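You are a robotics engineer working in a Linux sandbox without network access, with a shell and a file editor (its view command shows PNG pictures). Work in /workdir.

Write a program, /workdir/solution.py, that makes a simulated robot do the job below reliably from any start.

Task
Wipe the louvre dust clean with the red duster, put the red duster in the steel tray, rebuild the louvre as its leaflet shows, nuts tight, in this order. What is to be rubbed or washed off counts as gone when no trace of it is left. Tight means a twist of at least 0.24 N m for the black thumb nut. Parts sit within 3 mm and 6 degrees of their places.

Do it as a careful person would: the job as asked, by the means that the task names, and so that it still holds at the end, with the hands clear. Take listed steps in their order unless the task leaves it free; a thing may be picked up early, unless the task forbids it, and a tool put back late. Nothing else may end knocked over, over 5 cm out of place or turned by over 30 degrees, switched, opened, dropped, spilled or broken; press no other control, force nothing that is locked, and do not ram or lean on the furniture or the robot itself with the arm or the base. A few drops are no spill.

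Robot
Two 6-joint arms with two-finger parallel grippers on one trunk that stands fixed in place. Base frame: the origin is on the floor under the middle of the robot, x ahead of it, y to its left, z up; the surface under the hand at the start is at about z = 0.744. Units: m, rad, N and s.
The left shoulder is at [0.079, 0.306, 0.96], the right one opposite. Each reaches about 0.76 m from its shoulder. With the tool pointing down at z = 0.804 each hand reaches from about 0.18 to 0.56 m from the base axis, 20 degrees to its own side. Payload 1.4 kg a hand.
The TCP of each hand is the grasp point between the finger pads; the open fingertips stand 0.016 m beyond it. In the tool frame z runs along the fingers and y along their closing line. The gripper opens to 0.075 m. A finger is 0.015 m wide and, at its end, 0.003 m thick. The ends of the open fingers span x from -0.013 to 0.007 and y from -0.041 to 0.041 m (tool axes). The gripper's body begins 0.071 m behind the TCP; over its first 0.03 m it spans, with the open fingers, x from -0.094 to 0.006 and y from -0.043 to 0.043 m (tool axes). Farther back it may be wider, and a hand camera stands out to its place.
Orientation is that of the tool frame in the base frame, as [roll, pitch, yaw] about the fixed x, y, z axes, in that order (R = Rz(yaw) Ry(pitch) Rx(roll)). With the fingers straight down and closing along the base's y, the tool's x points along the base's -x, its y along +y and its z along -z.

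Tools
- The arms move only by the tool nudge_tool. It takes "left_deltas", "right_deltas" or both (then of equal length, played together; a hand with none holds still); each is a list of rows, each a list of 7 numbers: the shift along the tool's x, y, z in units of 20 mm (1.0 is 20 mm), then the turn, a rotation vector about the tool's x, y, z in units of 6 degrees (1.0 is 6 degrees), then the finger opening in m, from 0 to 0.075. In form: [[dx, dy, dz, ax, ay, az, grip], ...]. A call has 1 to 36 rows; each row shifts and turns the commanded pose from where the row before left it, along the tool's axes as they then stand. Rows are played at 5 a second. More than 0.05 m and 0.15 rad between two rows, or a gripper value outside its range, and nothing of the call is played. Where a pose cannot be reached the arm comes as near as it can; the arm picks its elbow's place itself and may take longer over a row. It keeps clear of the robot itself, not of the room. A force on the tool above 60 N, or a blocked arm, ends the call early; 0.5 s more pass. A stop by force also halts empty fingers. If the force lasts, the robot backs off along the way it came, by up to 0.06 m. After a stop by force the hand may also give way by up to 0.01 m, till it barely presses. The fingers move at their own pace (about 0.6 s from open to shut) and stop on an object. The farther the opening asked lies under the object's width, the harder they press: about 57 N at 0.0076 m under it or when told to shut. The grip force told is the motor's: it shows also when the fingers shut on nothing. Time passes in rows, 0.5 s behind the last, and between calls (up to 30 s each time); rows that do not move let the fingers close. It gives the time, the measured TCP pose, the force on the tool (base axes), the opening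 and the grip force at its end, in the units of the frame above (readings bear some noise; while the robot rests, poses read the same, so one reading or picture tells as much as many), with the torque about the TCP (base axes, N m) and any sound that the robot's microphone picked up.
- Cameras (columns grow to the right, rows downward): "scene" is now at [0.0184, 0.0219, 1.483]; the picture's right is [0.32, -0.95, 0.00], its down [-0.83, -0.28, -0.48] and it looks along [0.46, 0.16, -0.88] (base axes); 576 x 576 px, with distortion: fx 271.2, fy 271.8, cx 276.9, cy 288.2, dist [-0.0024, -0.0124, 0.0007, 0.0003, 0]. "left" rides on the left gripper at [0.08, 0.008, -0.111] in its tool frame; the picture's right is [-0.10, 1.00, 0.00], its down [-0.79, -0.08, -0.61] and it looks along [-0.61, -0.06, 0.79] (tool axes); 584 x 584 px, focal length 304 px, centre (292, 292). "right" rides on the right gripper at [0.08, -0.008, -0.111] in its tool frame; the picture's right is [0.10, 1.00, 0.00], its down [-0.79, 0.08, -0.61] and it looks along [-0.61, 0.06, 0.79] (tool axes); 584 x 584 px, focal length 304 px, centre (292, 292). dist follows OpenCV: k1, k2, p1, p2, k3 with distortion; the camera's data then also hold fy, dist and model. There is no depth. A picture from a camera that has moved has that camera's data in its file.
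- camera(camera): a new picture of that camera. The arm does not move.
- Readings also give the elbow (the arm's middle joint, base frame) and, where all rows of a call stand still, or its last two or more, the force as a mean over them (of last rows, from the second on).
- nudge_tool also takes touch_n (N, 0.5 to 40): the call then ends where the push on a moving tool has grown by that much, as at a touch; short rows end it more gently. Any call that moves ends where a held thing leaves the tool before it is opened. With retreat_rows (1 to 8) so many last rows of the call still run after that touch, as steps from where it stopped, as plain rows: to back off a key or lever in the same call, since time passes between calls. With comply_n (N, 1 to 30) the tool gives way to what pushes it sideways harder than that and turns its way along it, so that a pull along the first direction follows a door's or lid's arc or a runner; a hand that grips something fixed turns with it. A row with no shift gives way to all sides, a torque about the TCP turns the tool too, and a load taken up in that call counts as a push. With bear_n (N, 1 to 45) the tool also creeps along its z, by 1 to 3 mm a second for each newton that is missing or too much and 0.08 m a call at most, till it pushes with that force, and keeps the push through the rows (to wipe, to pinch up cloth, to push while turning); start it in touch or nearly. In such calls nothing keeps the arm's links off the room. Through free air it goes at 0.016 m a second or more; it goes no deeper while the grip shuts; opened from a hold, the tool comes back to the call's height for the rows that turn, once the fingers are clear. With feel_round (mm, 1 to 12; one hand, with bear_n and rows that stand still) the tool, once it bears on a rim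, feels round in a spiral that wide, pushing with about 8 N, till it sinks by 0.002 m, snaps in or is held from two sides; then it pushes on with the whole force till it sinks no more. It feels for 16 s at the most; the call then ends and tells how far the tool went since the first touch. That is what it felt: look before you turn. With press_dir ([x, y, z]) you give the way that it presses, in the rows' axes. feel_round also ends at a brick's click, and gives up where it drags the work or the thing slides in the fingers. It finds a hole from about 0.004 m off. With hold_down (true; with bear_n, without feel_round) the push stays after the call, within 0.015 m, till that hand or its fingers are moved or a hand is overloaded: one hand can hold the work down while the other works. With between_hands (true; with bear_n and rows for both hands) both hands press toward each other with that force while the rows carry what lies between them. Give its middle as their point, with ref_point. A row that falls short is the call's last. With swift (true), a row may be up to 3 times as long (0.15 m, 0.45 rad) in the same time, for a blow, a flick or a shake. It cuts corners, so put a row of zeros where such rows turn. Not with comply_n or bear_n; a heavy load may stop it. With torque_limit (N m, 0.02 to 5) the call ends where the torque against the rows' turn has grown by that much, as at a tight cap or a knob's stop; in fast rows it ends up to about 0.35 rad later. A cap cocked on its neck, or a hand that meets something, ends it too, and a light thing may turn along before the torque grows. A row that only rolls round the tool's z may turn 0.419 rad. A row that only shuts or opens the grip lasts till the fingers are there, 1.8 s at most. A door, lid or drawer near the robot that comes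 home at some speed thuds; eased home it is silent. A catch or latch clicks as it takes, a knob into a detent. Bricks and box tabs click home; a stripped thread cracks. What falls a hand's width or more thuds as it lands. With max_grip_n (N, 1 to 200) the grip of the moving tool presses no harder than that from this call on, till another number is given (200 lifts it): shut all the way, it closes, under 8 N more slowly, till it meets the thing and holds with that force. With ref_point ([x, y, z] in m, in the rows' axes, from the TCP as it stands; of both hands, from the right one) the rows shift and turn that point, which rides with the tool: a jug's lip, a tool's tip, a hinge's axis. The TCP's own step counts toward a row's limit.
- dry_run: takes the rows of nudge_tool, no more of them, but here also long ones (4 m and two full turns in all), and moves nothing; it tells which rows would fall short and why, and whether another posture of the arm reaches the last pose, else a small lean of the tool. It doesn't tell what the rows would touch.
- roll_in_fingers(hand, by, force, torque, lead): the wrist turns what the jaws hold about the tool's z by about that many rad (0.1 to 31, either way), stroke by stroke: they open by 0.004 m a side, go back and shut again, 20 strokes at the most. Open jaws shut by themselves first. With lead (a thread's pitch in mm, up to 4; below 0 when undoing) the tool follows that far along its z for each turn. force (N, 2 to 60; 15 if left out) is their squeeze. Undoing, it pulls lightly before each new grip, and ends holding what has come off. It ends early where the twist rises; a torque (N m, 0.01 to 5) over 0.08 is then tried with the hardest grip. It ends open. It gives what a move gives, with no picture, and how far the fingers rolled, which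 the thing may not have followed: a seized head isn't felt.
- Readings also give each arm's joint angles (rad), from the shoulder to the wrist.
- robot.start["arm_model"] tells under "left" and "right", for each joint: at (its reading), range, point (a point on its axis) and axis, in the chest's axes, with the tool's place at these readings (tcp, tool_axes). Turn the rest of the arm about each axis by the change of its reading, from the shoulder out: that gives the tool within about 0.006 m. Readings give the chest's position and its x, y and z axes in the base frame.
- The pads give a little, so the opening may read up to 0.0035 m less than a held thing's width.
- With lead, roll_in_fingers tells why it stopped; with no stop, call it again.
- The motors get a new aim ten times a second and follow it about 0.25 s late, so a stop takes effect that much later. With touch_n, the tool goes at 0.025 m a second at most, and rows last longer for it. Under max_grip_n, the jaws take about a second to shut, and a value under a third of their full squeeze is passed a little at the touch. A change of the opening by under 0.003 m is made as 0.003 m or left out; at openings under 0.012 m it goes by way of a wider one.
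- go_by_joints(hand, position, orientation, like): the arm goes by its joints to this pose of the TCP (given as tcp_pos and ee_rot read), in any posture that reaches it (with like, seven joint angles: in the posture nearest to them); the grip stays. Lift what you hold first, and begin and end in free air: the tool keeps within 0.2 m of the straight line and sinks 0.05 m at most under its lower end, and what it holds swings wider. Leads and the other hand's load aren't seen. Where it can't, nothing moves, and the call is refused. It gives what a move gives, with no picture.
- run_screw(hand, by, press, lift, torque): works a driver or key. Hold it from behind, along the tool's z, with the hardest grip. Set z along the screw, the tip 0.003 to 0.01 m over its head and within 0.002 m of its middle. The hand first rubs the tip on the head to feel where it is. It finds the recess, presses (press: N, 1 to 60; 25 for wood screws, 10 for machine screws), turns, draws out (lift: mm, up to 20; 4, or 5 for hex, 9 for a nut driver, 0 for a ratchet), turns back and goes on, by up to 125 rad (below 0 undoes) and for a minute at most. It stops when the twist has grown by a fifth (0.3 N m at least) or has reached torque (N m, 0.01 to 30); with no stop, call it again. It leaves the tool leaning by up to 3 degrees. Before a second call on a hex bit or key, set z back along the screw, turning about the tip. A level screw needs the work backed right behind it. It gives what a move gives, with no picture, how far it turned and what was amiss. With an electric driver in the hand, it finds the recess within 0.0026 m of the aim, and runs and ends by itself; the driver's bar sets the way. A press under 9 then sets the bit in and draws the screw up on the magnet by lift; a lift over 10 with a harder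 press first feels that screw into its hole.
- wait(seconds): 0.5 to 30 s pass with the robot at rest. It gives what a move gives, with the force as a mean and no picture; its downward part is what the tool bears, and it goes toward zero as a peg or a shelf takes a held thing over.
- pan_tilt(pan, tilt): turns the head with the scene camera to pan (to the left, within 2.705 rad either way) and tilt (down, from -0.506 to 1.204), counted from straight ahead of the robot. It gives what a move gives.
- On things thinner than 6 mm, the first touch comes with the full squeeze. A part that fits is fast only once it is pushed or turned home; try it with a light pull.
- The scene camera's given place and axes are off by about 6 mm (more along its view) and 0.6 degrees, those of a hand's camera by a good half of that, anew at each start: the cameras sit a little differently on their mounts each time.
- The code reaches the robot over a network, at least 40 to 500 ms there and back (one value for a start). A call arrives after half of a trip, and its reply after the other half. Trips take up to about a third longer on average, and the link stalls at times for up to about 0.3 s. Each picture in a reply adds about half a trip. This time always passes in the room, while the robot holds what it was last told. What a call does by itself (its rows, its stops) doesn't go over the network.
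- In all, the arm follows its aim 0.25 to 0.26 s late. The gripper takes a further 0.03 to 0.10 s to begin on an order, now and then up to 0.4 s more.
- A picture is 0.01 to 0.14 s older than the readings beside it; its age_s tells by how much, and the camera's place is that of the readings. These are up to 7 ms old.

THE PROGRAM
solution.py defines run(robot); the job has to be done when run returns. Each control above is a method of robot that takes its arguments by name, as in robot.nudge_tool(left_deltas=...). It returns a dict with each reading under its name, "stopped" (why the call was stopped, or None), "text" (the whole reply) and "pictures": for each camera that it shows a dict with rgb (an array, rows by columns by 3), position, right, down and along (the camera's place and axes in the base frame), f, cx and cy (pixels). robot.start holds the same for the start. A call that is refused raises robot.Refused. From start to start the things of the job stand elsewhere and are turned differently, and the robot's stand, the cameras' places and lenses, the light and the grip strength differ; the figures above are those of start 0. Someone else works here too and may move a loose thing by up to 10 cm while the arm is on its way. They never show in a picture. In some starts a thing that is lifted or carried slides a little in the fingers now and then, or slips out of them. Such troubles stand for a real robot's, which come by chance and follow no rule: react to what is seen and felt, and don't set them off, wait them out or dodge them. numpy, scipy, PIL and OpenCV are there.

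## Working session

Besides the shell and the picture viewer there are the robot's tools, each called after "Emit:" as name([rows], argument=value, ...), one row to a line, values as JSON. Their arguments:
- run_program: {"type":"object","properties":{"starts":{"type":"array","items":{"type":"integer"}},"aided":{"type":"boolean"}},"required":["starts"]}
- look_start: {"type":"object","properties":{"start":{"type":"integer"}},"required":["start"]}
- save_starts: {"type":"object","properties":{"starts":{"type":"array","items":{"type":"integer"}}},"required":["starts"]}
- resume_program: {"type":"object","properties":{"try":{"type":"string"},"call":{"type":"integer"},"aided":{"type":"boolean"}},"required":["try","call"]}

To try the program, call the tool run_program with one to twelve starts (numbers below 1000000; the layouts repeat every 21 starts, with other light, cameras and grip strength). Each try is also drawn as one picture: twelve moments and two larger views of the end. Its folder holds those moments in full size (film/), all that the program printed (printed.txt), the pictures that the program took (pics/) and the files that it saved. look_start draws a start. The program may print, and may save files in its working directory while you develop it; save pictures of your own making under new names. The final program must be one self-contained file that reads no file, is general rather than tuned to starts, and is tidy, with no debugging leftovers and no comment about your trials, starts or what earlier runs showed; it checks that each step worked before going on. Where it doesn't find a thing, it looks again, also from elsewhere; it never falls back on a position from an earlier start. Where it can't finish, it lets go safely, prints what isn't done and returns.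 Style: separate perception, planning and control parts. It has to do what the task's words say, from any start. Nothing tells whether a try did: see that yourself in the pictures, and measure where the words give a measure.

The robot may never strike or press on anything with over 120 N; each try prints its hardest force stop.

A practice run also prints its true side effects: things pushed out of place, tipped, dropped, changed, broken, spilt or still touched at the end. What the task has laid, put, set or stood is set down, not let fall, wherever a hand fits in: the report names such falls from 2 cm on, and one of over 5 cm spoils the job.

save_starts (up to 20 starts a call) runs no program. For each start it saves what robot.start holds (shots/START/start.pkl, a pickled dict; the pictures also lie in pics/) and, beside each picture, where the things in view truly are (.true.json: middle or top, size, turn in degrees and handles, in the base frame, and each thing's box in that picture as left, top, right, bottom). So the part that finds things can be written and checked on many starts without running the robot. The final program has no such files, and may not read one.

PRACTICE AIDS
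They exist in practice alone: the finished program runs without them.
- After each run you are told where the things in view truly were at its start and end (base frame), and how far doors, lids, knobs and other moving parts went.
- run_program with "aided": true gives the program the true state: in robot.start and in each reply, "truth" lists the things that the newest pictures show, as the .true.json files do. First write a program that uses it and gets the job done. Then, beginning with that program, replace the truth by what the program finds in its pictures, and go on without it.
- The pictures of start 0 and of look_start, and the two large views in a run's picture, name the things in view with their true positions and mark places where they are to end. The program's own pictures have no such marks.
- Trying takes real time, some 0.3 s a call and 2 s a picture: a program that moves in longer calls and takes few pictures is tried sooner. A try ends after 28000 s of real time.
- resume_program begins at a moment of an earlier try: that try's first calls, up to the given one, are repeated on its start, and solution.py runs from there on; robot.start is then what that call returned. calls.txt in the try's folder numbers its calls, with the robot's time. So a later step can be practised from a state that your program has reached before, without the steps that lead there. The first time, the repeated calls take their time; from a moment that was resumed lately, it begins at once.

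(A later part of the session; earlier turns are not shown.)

```bash
cd /workdir && cat src/50_finding.py
```

```text
# ======================================================================================================
# Perception: finding things
# ======================================================================================================

BARE_FRAME = np.array([(u, v, 0) for u in range(-60, 61, 10) for v in (-158, -150, 150, 158)]
                      + [(u, v, 0) for u in (107, 113) for v in range(-150, 151, 10)]) * MM
BARE_TABLE = np.array([(u, v, -36) for u in (-135, -40, 0, 40, 225) for v in range(-110, 111, 10)]) * MM
WORK_AREA = (-0.22, 0.64, -0.72, 0.72)


def find_frame(picture):
    """The frame's pose in the base frame from a scene picture, or None."""
    view = TopView(picture, 0.744 - TABLE, (0.1, 0.8, -0.6, 0.8), 0.005)
    whiteness = picture.rgb.min(2)
    whiteness = np.clip(whiteness / np.percentile(view.read(whiteness)[view.seen], 95), 0, 1)
    rails = [(-103, -75, -165, 165), (75, 119, -165, 165), (-103, 158, -165, -132), (-103, 158, 132, 165)]
    places = view.matches(whiteness, rails, [(-130, 185, -190, 190)], span(45, 3) * DEG, 0.1, (20, 20), 4)
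    fits = [Fit(picture, FRAME, place, spread((0.6, 0.6, 2), (6, 6, 10))) for place in places]
    best = max(fits, key=lambda fit: fit.matched, default=None)
    return best.place if best and best.matched > 0.6 * best.total else None


def white_in(picture, screens):
    """The colour of the frame's top in this picture, or None if too little of it shows."""
    points = BARE_FRAME[picture.shows(BARE_FRAME, screens)]
    if len(points) < 12:
        return None
    colours = picture.read(picture.raw, picture.project(points))
    white = np.median(colours[colours.sum(1) >= np.median(colours.sum(1))], 0)
    return white / white.mean() if 60 < white.max() < 248 else None


def opened(mask, cells):
    return cv2.morphologyEx(mask.astype(np.uint8), cv2.MORPH_OPEN, np.ones((cells, cells), np.uint8)) > 0


def closed(mask, cells):
    return cv2.morphologyEx(mask.astype(np.uint8), cv2.MORPH_CLOSE, np.ones((cells, cells), np.uint8)) > 0


def largest_patch(mask):
    labels, count = ndimage.label(mask)
    return labels == np.bincount(labels[mask]).argmax() if count else mask


def find_furniture(picture):
    """The table's extent, and blocks for the leaflet that leans on it behind the frame."""
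    view = TopView(picture, TABLE, WORK_AREA, 0.004)
    hue = cv2.GaussianBlur(view.read(hue_of(picture)), (0, 0), 1)
    own_hue = np.median(picture.read(hue_of(picture), picture.project(BARE_TABLE[picture.shows(BARE_TABLE, FRAME_BLOCKS)])), 0)
    green = norm(hue - own_hue) < 0.42 * norm(own_hue)
    cells = view.points[opened(green & (view.points[..., 0] > -0.1), 5)]
    table = np.array([-0.16, np.percentile(cells[:, 0], 99.9), *np.percentile(cells[:, 1], [0.05, 99.95])])
    light = picture.tone("light")
    return table, find_leaflet(picture, light > 1.25 * np.median(view.read(light)[green]), max(table[1], 0.4))


def find_leaflet(picture, bright, far_edge):
    """A block for the leaflet, in a list that is empty if no leaflet is seen."""
    view = TopView(picture, TABLE, (0.19, far_edge, -0.6, 0.6), 0.008)
    feet = view.matches(bright, [(0, 140, -215, 215)], [(-40, 140, -270, 270)], span(30, 3) * DEG, 0.25, (60, 60), 2)
    fits = [Fit(picture, LEAFLET, foot @ LEAFLET_LEAN, spread((0.2, 2, 2), (10, 15, 1)), foot) for foot in feet]
    return [Box(fit.place @ pose([0.15, 0, 0.004]), (0.31, 0.445, 0.2)) for fit in sorted(fits, key=lambda fit: -fit.matched)[:1]]


class Search:
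    """How one kind of part is looked for: by its colour in a top view first, then by its edges."""

    def __init__(self, part, colour, least, level, count, step, border, yaws, leans=(0,)):
        self.part, self.colour, self.least, self.level, self.count = part, colour, least, level * MM, count
        self.step, self.yaws, self.leans = step * MM, yaws * DEG, leans
        length, width = part.size[:2] / 2 / MM
        self.inside = [(-length, length, -width, width)]
        self.around = [(-length - border, length + border, -width - border, width + border)]
        self.apart = (1.6 * length, max(1.6 * width, 12))

    def overlap(self, place, other):
        return (np.abs(place_of(inv(place) @ other)[:2]) < np.array(self.apart) * MM).all()

    def rough_places(self, picture, area, most):
        view = TopView(picture, self.level, area, 4 * self.step)
        if not view.seen.any():
            return []
        cells, reach = view.points[view.seen][:, :2], self.part.size[0] / 4 + 0.01
        low, high = np.maximum(cells.min(0) - reach, area[::2]), np.minimum(cells.max(0) + reach, area[1::2])
        view = TopView(picture, self.level, np.c_[low, high].ravel(), self.step, FRAME_BLOCKS)
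        return view.matches(picture.tone(self.colour), self.inside, self.around, self.yaws, self.least, self.apart, most)

    def fit(self, picture, place):
        """The part fitted near a rough place. In a close view a long part has to show an end."""
        fit = Fit(picture, self.part, place, spread((0.1, 0.1, 1.2), (2 + 25 * self.part.size[0], 2 + self.step / MM / 2, 1)))
        if self.part is NUT or fit.share < 0.25 or norm(picture.eye - place_of(place)) > 0.5:
            return fit
        results = []
        for lean in self.leans:
            doubt = spread((len(self.leans) / 2, 0.1, 0.5), (0.5, 1.5, 0.7))
            place = Fit(picture, self.part, fit.place @ pose(rotation=rot_about(0, lean * DEG)), doubt).place
            place, plainness = by_ends([picture], self.part, place, self.part.tones + ["off table"], self.part.size[0] / 5)
            results.append((Fit(picture, self.part, place, doubt / 4), plainness))
        fit, plainness = max(results, key=lambda result: result[0].share + result[1])
        return fit if plainness > 0.5 else None

    def fits(self, picture, area):
        """All such parts within an area, the plainest first."""
        fits, found = filter(None, (self.fit(picture, place) for place in self.rough_places(picture, area, self.count + 4))), []
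        for fit in sorted(filter(self.holds, fits), key=lambda fit: -fit.matched):
            if not any(self.overlap(other.place, fit.place) for other in found):
                found.append(fit)
        return found[:self.count]

    def holds(self, fit):
        """Whether a fit shows enough of the part's edges, its colour all along it and the table round it."""
        if fit.seen < 0.35 * fit.total or fit.share < 0.5:
            return False
        if not len(self.part.stand):
            ring = along_edges(ring_of(rectangle(*self.around[0])), 3 * MM)[0] - self.part.size[2] * UP
            green = fit.picture.share_of("table", apply(fit.place, ring))
            if green is not None and green < 0.4:
                return False
        points = apply(fit.place, self.part.top())
        shares = [fit.picture.share_of(self.colour, piece) for piece in np.split(points, 4)]
        shares = [share for share in shares if share is not None]
        return len(shares) > 1 and np.mean(shares) > self.least and min(shares) > 0.25 * np.mean(shares)


SEARCHES = {search.part: search for search in (
    Search(STRIP, "blue", 0.3, level=-18, count=2, step=4, border=14, yaws=span(40, 2)),
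    Search(VANE, "beige", 0.1, level=-2.5, count=9, step=2, border=6, yaws=span(30, 1.5), leans=(0, -18, 18)),
    Search(BAR, "grey", 0.25, level=-20, count=1, step=3, border=22, yaws=90 + span(60, 2)),
    Search(NUT, "black", 0.25, level=-23, count=6, step=2, border=12, yaws=np.zeros(1)))}


def find_tray(picture, area):
    """The tray's pose, or None. Of all that has its size, it alone is smooth inside, or else holds the duster."""
    view = TopView(picture, TABLE + 0.012, area, 0.004)
    length, width = TRAY.size[:2] / 2 / MM
    roughness = norm(np.dstack(np.gradient(np.log(cv2.GaussianBlur(view.read(picture.tone("light")), (0, 0), 0.7) + 10))))
    roughness[ndimage.binary_dilation(view.read(picture.tone("red")) > 0.5, iterations=2)] = 0
    for place in view.matches(picture.tone("steel") + 0.7 * picture.tone("red"), [(-length, length, -width, width)],
                              [(-length - 16, length + 16, -width - 16, width + 16)], span(88, 4) * DEG, 0.3, (100, 100), 4):
        floor = (np.abs(apply(inv(place), view.points)[..., :2]) < 0.3 * TRAY.size[:2]).all(-1)
        steel = picture.share_of("steel", view.points[TRAY.box(place).distance(view.points) < 0.001])
        if view.seen[floor].sum() * view.step ** 2 > 0.22 * TRAY.size[:2].prod() and np.median(roughness[floor & view.seen]) < 0.04 and steel and steel > 0.15:
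            return raised(place, TABLE + TRAY.size[2] - view.z)
    return None


def find_duster(picture, area):
    """The points of the table that the duster covers and how far each lies from its hem, or None."""
    view = TopView(picture, TABLE + 0.015, area, 0.004)
    red = largest_patch(closed(opened((view.read(picture.tone("red")) > 0.5) & view.seen, 3), 5))
    if red.sum() * view.step ** 2 < 0.004:
        return None
    return view.points[red], ndimage.distance_transform_edt(ndimage.binary_fill_holes(red))[red] * view.step


BAND = np.stack(grid(np.arange(123, 151, 1.5), np.arange(-102, 103, 1.5), [0]), -1) * MM
BAND = BAND[np.abs(BAND[:, 1]) < 0.085 + 0.7 * (BAND[:, 0] - 0.119)]


def dust_in(picture):
    """For each point of the blue band: whether it is seen steeply enough to judge it, and whether it is dusty."""
    pixels = picture.project(BAND)
    near_duster = cv2.dilate(opened(picture.tone("red") > 0.3, 3).astype(np.float32), np.ones((15, 15)))
    steep = picture.eye[2] > 0.6 * norm(picture.eye - BAND)
    seen = picture.shows(BAND) & steep & (picture.read(near_duster, pixels) == 0)
    if seen.sum() < 60:
        return seen & False, seen & False
    tan = picture.read(cv2.GaussianBlur(-hue_of(picture).sum(2), (0, 0), 1.5), pixels)
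    return seen, seen & (tan > min(np.percentile(tan[seen], 40) + 0.2, -0.12))


class Thing:
    """A part and where it was last seen. It is astray if it lies neither in its seat nor as loose parts are laid out."""

    def __init__(self, part, place, fitted=False, astray=False):
        self.part, self.place, self.fitted, self.astray = part, place, fitted, astray
        self.stand = [] if fitted or astray else part.stand_under(place)

    def box(self, margin=0.0):
        return self.part.box(self.place, margin)

    def moved(self, way):
        return Thing(self.part, shifted(self.place, way))

    def is_same_as(self, other):
        search = SEARCHES.get(self.part)
        return search is None or search.count == 1 or search.overlap(self.place, other.place)


class Cloth(Thing):
    def __init__(self, points, hem_distances):
        super().__init__(DUSTER, pose([*points.mean(0)[:2], TABLE + DUSTER.size[2]]))
        self.points, self.hem_distances = points, hem_distances

    def moved(self, way):
        return Cloth(self.points + way, self.hem_distances)

    def lies_in(self, tray, share):
        local = apply(inv(tray.place), self.points)[:, :2]
        return (np.abs(local) < TRAY.size[:2] / 2 + 0.008).all(1).mean() > share and norm(local.mean(0)) < 0.035


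def upright(part, place):
    """The pose that a leaning part takes when it is set upright."""
    foot = apply(place, [-0.7 * part.size[2] * UP])[0]
    return flat_pose(foot[0], foot[1], place[2, 3], yaw_of(place))


def things_in(picture, part, area):
    if part is DUSTER:
        cloth = find_duster(picture, area)
        return [] if cloth is None else [Cloth(*cloth)]
    if part is TRAY:
        place = find_tray(picture, area)
        return [] if place is None else [Thing(TRAY, place)]
    return [Thing(part, upright(part, fit.place)) for fit in SEARCHES[part].fits(picture, area)]


def ends_of(part, place):
    return apply(place, np.outer([-0.5, 0.5], [part.size[0], 0, 0]))


def coincide(part, place, other):
    local = ends_of(part, inv(other) @ place)
    return abs(local[:, 0].mean()) < 0.5 * part.size[0] and (abs(local[:, 1].mean()) if part is NUT else np.abs(local[:, 1]).max()) < 0.016


def fit_to_views(pictures, part, place, doubt, **options):
    """One pose that suits several pictures, and the share of the part's edges that they show there."""
    for picture in pictures:
        fit = Fit(picture, part, place, doubt, **options)
        place, doubt = fit.place, np.linalg.inv(np.linalg.inv(doubt) + fit.information / 4) + spread(0.05, 0.15)
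    fits = [Fit(picture, part, place, spread((0.3, 0.1, 0.1), 0.3), **options) for picture in pictures]
    return place, np.mean([fit.share if fit.seen > 0.15 * fit.total else 0.3 for fit in fits])


def seated_place(pictures, part, goal, misfits, tones, screens):
    """Where a part is seen that should be in its seat, or None. Either end may have missed by one of the misfits."""
    results = []
    for near, far in itertools.product(np.vstack([np.zeros(3), *misfits]), repeat=2):
        if min(near[2], far[2]) > 0.015:
            continue
        _, yaw, pitch = (far - near) / part.size[0]
        missed = near.any() or far.any()
        place = goal @ pose((near + far) / 2, rot_about(2, yaw) @ rot_about(1, -pitch))
        doubt = spread((0.5, min(0.003 / part.size[0] / DEG, 1), 0.25 + 0.5 * missed), (0.7 + 2 * missed, 0.5 + missed, 2))
        place, share = fit_to_views(pictures, part, place, doubt, screens=FRAME_CORE + screens, tones=tones)
        results.append((share - 0.06 * missed, place))
    share, place = max(results, key=lambda result: result[0])
    coloured = part is not STRIP or any((picture.share_of("blue", apply(place, part.top())) or 0) > 0.2 for picture in pictures)
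    return place if share > 0.3 and coloured else None


def held_place(picture, part, place, pads, tones):
    """Where a part is seen in the fingers, or None. It may have slid, and a wide part shows if it has pivoted too."""
    if part is NUT:
        fit = Fit(picture, NUT, place, spread((0.3, 0.7, 0.1), (2.5, 0.4, 0.7)), tones=tones)
        return fit.place if fit.share > 0.45 + 45 * norm(fit.motion[3:]) else None
    results = []
    for pitch in (0, 4, -4, 8, -8):
        doubt = spread((0.3, 1.5 if pitch else 0.7, 0.1), (0.8, 0.4, 0.7))
        fit = Fit(picture, part, pads @ pose(rotation=rot_about(1, pitch * DEG)) @ inv(pads) @ place, doubt, tones=tones)
        guess, plainness = by_ends([picture], part, fit.place, tones, 0.04)
        has_end = plainness > 0.36 or picture.shows(ends_of(part, fit.place)).any()
        fit = Fit(picture, part, guess if has_end else fit.place, doubt / 2, tones=tones)
        results.append((fit.share + 0.3 * plainness - 0.04 * abs(pitch), fit, plainness))
        if results[0][1].share > 0.7 or part is not STRIP:
            break
    _, fit, plainness = max(results, key=lambda result: result[0])
    lacks_end = plainness < 0.2 and picture.shows(ends_of(part, fit.place)).any()
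    return fit.place if fit.share > 0.42 and not lacks_end else None
```

```bash
cd /workdir && cat dev/t41* | head -40; cat dev/t42* | head -50; cat dev/dv.py
```

```text
"""t41 PART run ns ...: held / stock overlays"""
from dv import *
import re
num=lambda s:[float(x) for x in re.findall(r'-?\d+\.?\d*',s)]
ims=[];P=eval(sys.argv[1])
for run,ns in zip(sys.argv[2::2],sys.argv[3::2]):
    ns=eval(f'[{ns}]');log={int(m[1]):m[2] for l in open(f'/workdir/runs/{run}/log.txt') if (m:=re.match(r'\[(\d+)\] +(held.*)',l))}
    pics=data(run)['pics']
    for i,r in enumerate(pics):
        if r['n'] in ns:
            p=getpic(run,r);im=canvas(p)
            if r['n'] in log:
                b=num(log[r['n']].split('mine')[1]);Ts=[flat_pose(b[0]/1e3,b[1]/1e3,b[2]/1e3+P.size[2]/2,b[3]*DEG)]
            else: Ts=[T for n,T,f in pics[i+1]['things'] if n==P.name]
            for T in Ts: dots(im,p,P.box(T).corners())
            ims.append(label(im[:400],f"{run[-2:]} {r['n']}"))
sheet(ims,'a',3)
"""t42 PARTS [every]: held_place against the truth, from shifted guesses"""
from dv import *
import re,multiprocessing as mp
cv2.setNumThreads(1)
num=lambda s:[float(x) for x in re.findall(r'-?\d+\.?\d*',s)]
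WANT=eval('['+sys.argv[1]+']');EVERY=int(sys.argv[2]) if len(sys.argv)>2 else 1
def one(run):
    step='';cases={};out=[]
    for l in open(f'/workdir/keep/{run}/log.txt'):
        m=re.match(r'\[(\d+)\] +(.*)',l)
        if not m: continue
        t=m[2]
        if 'CHECKPOINT' in t: step=t
        P=[P for P in WANT if P.name in step]
        if P and t.startswith('held') and "'true'," in t:
            a,b=num(t.split('true')[1]),num(t.split('mine')[1])
            if norm(np.array(a[:3])-b[:3])<45: cases[int(m[1])]=P[0],a,b
    for r in data(run)['pics']:
        if r['n'] in cases and (r['n']%EVERY==0 or cases[r['n']][0] is not VANE):
            P,a,b=cases[r['n']];p=getpic(run,r)
            T=flat_pose(b[0]/1e3,b[1]/1e3,b[2]/1e3+P.size[2]/2,b[3]*DEG);T=T@pose([(np.array(a[:3])-b[:3])@T[:3,0]/1e3,0,0])
            res=[]
            for s in (0,12,-12,28,-28):
                Q=held_place(p,P,T@pose([s*MM,0,0]),r['tool']@pose(Grip.PAD),SEATS[P].tones,*([0.04] if 'reach' in held_place.__code__.co_varnames[:held_place.__code__.co_argcount] else []))
                res.append(np.nan if Q is None else (inv(T)@Q@pose(-P.size[2]/2*UP))[0,3]*1000)
            out.append((P.name,run,r['n'],res,p.shows(ends_of(P,T)).any()))
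    return out
runs=[f.split('/')[-1] for f in sorted(glob.glob('/workdir/keep/0[2-9]*')) if '026_' not in f]
with mp.Pool(2) as pool: R=sum(pool.map(one,runs,1),[])
for P in WANT:
    X=[r for r in R if r[0]==P.name];A=np.array([r[3] for r in X])
    print(P.name,len(A),'none',np.isnan(A).sum(0),'bad',(np.abs(A)>7.5).sum(0),'median',np.nanmedian(A[:,0]).round(1),'sd',np.std(A[:,0][np.abs(A[:,0])<4.5]).round(2))
    print('  ',*[f"{r[1][1:3]}_{r[1][9:]}:{r[2]}{np.round(r[3]).tolist()}".replace('.0','').replace(' ','') for r in X if (np.abs(r[3])>7.5).any() or np.isnan(r[3][0])][:22])
import subprocess,sys,pickle,glob,json,time
subprocess.run([sys.executable,'/workdir/dev/build.py','lib'])
from lib import *
from snaps import sheet,load
np.set_printoptions(precision=2,suppress=True,linewidth=200)
def shot(i):
    s=pickle.load(open(f'/workdir/shots/{i}/start.pkl','rb'));T={}
    for f in glob.glob(f'/workdir/shots/{i}/pics/*.true.json'):
        d=json.load(open(f))
        for t in (d if isinstance(d,list) else d.get('things',d)): T[(t['name'],tuple(t.get('centre') or t['top']))]=t
    s['truth']=list(T.values());return s
def true_frame(truth):
    d=[t for t in truth if t['name']=='louvre dust']
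    if not d: return None
    d=d[0];return flat_pose(*d['centre'],wrap((d['yaw']+90)*DEG,np.pi))@pose([-0.135,0,-0.0005])
def dots(img,pic,points,col=(255,0,0),sc=1,r=12):
    for u,v in pic.project(points):
        if abs(u)<2000 and abs(v)<2000: cv2.circle(img,(int(((u+.5)*sc-.5)*16),int(((v+.5)*sc-.5)*16)),r,col,-1,cv2.LINE_AA,4)
    return img
def canvas(pic,sc=1,blind=False):
    o=np.clip(pic.raw,0,255)
    if blind: o=o+(pic.blind[...,None]>0)*np.array([0,0,60])
    return cv2.resize(np.clip(o,0,255).astype(np.uint8),None,fx=sc,fy=sc,interpolation=cv2.INTER_CUBIC)
def show_fit(img,f,col=(255,0,0),sc=1):
    P=apply(f.pivot,f.points);return dots(img,f.picture,P[f.picture.shows(P)],col,sc)
from PIL import Image
def rawpic(run,n):
    d=json.load(open(f'/workdir/runs/{run}/pics/{n}.json'));d['rgb']=np.array(Image.open(f'/workdir/runs/{run}/pics/{n}.png').convert('RGB'));return d
rd=lambda r,h:pose(r[h+'_tcp_pos'],Rotation.from_euler('xyz',r[h+'_ee_rot']).as_matrix())
def wires(img,pic,lines,col=(255,0,0),sc=1):
    for L in lines: cv2.polylines(img,[(((pic.project(np.array(L))+.5)*sc-.5)*16).astype(np.int32)],False,col,1,cv2.LINE_AA,4)
    return img
def boxlines(b):
    c=b.corners();return [c[[i,j]] for i in range(8) for j in range(i+1,8) if bin(i^j).count('1')==1]
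def rundir(run): return glob.glob(f'/workdir/runs/{run}')[0].split('/')[-1]
def data(run):
    d=pickle.load(open(f'/workdir/runs/{rundir(run)}/data.pkl','rb'))
    fs=[f.split('/')[-1][:-4] for f in glob.glob(f'/workdir/runs/{rundir(run)}/pics/*.png')];fs=sorted((f for f in fs if int(f.split('_')[0])),key=lambda f:int(f.split('_')[0]))
    live=[r for r in d['pics'] if r['n']]
    fs=fs[-len(live):]
    for r,f in zip(live,fs): r['file']=f
    d['pics']=[r for r in live if 'file' in r];return d
def getpic(run,rec):
    p=Picture(rawpic(rundir(run),rec['file']));p.camera=rec['camera'];p.blind=np.unpackbits(rec['blind'])[:np.prod(rec['shape'])].reshape(rec['shape']);p.balance(rec['white']);return p
def label(o,t): cv2.putText(o,str(t),(4,18),0,0.6,(255,255,0),2);return o
def state(run,n):
    import lib
    class U(pickle.Unpickler):
        def persistent_load(s,k): return None if k=='ROBOT' else eval(k,vars(lib))
    return U(open(f'/workdir/runs/{rundir(run)}/state{n}.pkl','rb')).load()[0]
PARTS={p.name:p for p in (VANE,BAR,STRIP,NUT,TRAY,DUSTER)}
def room_at(d,r):
    room=Room(d['base']);room.table=d['table']
    for m,h in d['leaflet']: b=Box(m,2*h);b.middle=m;room.leaflet.append(b)
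    for n,T,f in r['things']:
        t=Thing(PARTS[n],T,f);room.things.append(t)
    return room
exec(open('/workdir/dev/compat.py').read())
```

```bash
cd /workdir/dev && python t41.py VANE 032_start112 100,160,222,196 2>&1 | tail -3; cd ..; echo; for d in keep/03[12]* keep/023*; do echo -n "$(basename $d | cut -c2-3,10-): "; awk '/CHECKPOINT/{v=($0~/vane/)} v&&/held/{match($0,/\], *[0-9]+\)\]/); s=substr($0,RSTART,RLENGTH); gsub(/[^0-9]/,"",s); printf "%s ", s}' $d/log.txt; echo; done
```

```text
31100: 0 1 1 0 0 1 0 0 0 
31101: 1 1 0 0 0 4 0 0 0 
3134: 0 1 1 0 0 0 0 0 2 0 
3146: 1 0 1 1 1 0 1 1 1 
3147: 0 1 0 0 0 0 0 0 0 
3149: 9 12 1 9 0 0 1 1 1 1 0 0 0 0 0 
3154: 0 1 1 0 0 1 1 0 0 0 
3155: 0 0 0 0 0 0 3 0 0 
3158: 0 0 0 1 0 0 1 0 0 
3159: 0 1 0 0 0 0 0 0 0 
3176: 3 0 0 0 0 0 4 2 2 1 0 1 2 3 3 2 0 
3197: 1 0 0 0 0 0 0 4 0 
32105: 0 1 0 1 1 1 0 0 0 
32106: 0 1 0 1 0 0 0 1 1 
32107: 1 1 1 0 1 0 0 0 0 
32108: 1 0 0 1 1 0 0 1 0 
32109: 1 1 1 1 1 1 1 0 0 
32110: 1 1 1 1 0 0 0 1 0 
32111: 0 1 0 1 0 1 0 1 0 
32112: 10 4 12 1 5 1 0 1 0 0 0 0 
32113: 0 0 0 0 0 0 0 0 0 
32114: 0 0 0 0 0 1 0 0 0 
2342: 0 0 1 1 0 1 0 0 0 
2343: 1 0 0 0 0 0 1 0 1 
2344: 0 1 1 1 0 0 0 0 0 
2345: 0 1 1 0 0 4 0 1 0 0 
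2350: 1 0 1 0 0 0 0 0 0 
2351: 1 1 1 1 1 1 0 0 0 
2352: 1 1 1 0 1 1 0 0 0 
2353: 1 0 1 0 1 0 0 0 4 
2356: 1 1 0 1 1 0 1 0 0 
2357: 0 0 0 0 0 1 1 0 1 
2360: 0 0 0 0 0 0 0 0 1 
2361: 0 0 0 0 1 0 0 1 0 
```

View /workdir/v/a.png

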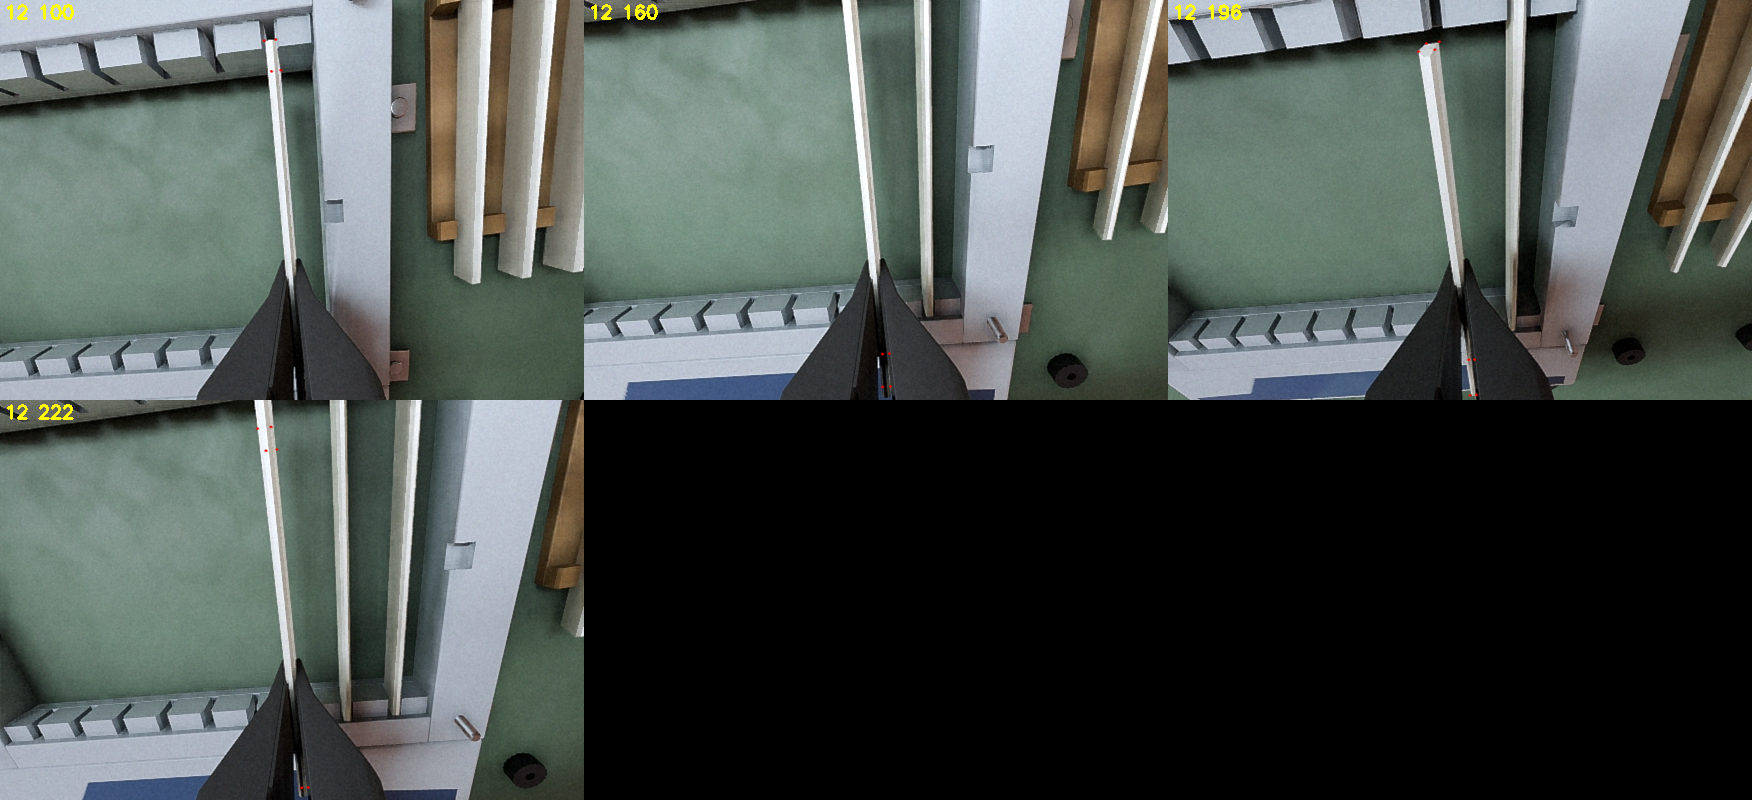

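```bash
cd /workdir && ./lg 031_start49 40 200 2>&1 | cut -c1-200 | sed -n 1,60p; cd dev; cat t29.py | head -20; python t29.py 420 4 032_start112 86,91,95,100,151,213,289 2>&1 | tail -2
```

```text
 |[3.4 2.1 2.4] 0.3
46 wiped [131.9 -133.3 140.9] yaw 39.3 tilt 43.1 roll -0.4
48 dust 0.6 0
50 dust 0.2 0
52 dust 0.73 10
54 dust 0.2 0
56 dust 0.48 0
56 dust left False
56 == putting the duster in the tray t 134.2 real 417 |[-0.5 2 -2.4] 0.4
61 fingers 0.0352 0.1
65 stock duster(48-500) tray(52-504) [1 1 2 9 1 4]
65 in tray True ((1.0) array([-4.18 2.81]))
65 == clearing the frame's opening t 154.4 real 498
67 stock nut(-23) [1 1 2 9 1 4]
70 stock nut(-22) [1 1 2 9 1 4]
70 grasp left 0.0 [-3.5 4.1 -16.5] yaw -60.0 tilt 10.0 roll 0.0 -> [157.7 220.6 -16.5] yaw -15.0 tilt 10.0 roll 0.0 |[-1 1.1 -0.8] 2.0
74 fingers 0.023 30.7
79 held True fit 30/30/44 [0 0.1 0 0.4 -0.1 -0.3] ['true' ([158.2 220.3 -8.0] 0)] mine [158.5 219.6 -6.6 -15.1] |[-2.6 0.3 2.1] 3.2
85 stock [1 1 2 9 1 4]
85 == fitting vane 1 t 191.5 real 525
88 stock vane(-43283) vane(-46311) vane(-43254) [1 1 2 9 1 4]
88 grasp left 2.92 [-42.2 311.6 -6.1] yaw 2.9 tilt -20.0 roll 0.0 -> [3.3 112 -3.7] yaw -0.0 tilt -20.0 roll 0.0 |[-3.2 -0.6 0.5] 0.6
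92 fingers 0.003 57.3
93 ROUTE GAP 1.9
97 held True fit 43/58/150 [-0.1 -0.1 0 -0.1 0.1 -0] ['true' ([18.4 112.9 23.0] 9)] mine [21.7 112.5 23.2 0.1]
100  poise [-0.1 0.7 -0.2 -0.7] |[2.5 0 1] 1.9
101 in True ane [2.8 0 13.1] |[2.6 0.9 13.4] 6.7 |[2.9 0.1 12.2] 8.9
112  seen [-0.3 -1.3]
112 sits True ['true' ([0 113.2 -14.0] 0)]
112 == fitting vane 2 t 240.1 real 567
115 stock vane(-44286) vane(-42256) vane(-41227) [1 1 2 8 1 4]
115 grasp left 2.48 [-12.7 287.2 -5.3] yaw 2.9 tilt -10.0 roll 0.0 -> [31.4 84 -3.1] yaw -0.0 tilt -10.0 roll 0.0 |[-6.1 0.3 -2.1] 0.9 |[2.5 0.2 0.4] -1.6
120 fingers 0.003 56.9
121 ROUTE GAP 0.0
125 held True fit 35/61/150 [-0.2 -0.1 0 0 0.1 -0.1] ['true' ([18.6 88.1 15.0] 12)] mine [13.6 87.7 23.6 0.3]
133  poise [0.3 -2.1 2 1.2] |[-2.6 1.5 9.4] 4.0
134 comb 4.0 |[0.2 -1.6 6.7] 3.2
137 comb 7.0
139  SLID vane [-3 -3 1] tilt 11 h 6 |[0.5 -1.8 6.8] 6.4 |[5.5 -4.3 -0.1] -0.7
143  SLID vane [2 3 -1] tilt 11 h 5 |[2.3 5.2 -1.4] 0.9 |[3.4 -0.4 -0.2] -1.6
144 caught True
144 in True ane [3.6 -0.1 19.4] |[3.8 -1.2 19.3] 13.7 |[3.1 -2.1 19.8] 14.1
155  seen [-12.9 7.5]
155 HUNT vane [0 84 0 0] False ['true' ([8.3 83.4 -5.0] 13)]
155 sits False ['true' ([8.3 83.4 -5.0] 13)]
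155 TROUBLE the vane is not seen down in its seat |[0.3 -1.2 1.4] 0.1
162  seen [-12.9 7.5]
162 HUNT vane [0 84 0 0] False ['true' ([8.3 83.4 -5.0] 13)]
162 sits False ['true' ([8.3 83.4 -5.0] 13)]
165 grasp left 0.95 [4.4 82.8 4.5] yaw -0.8 tilt 17.6 roll -0.3 -> [-1.5 84 -3.2] yaw -0.0 tilt 5.0 roll 0.0 |[-0.7 2.1 -2.2] 0.2 |[-0.5 1.1 -1] -1.7
170 fingers 0.003 56.8
175 held True fit 47/63/150 [-0.1 -0.2 0 -0.1 0 -0] ['true' ([12.8 85.4 24.0] 1)] mine [12 84.6 23.6 -0.1]
180  poise [0.1 0.4 0.4 0.6] |[-0.7 -0.3 -0.3] 0.8
181 in True ane [-0.8 -0.3 11.7] |[-0.5 -0.1 2.5] 3.0
190  seen [0.1 0.4]
190 sits True ['true' ([1.4 85.1 -14.0] 0)]
190 == fitting vane 3 t 380.3 real 693
193 stock vane(-42260) vane(-39230) [1 1 2 6 1 4]
193 grasp left 2.14 [-11.3 261.1 -5.7] yaw 2.9 tilt -5.0 roll 0.0 -> [30.5 56 -3] yaw -0.0 tilt -5.0 roll 0.0 |[-1.5 -0.4 0.5] 1.0
197 fingers 0.003 57.3
from dv import *
ims=[]
for run,ns in zip(sys.argv[3::2],sys.argv[4::2]):
    for r in data(run)['pics']:
        if r['n'] in eval(f'[{ns}]'): ims.append(label(cv2.resize(canvas(getpic(run,r),blind=True),(int(sys.argv[1]),)*2,interpolation=cv2.INTER_AREA),f"{run[-2:]} {r['n']}"))
sheet(ims,'a',int(sys.argv[2]))
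```

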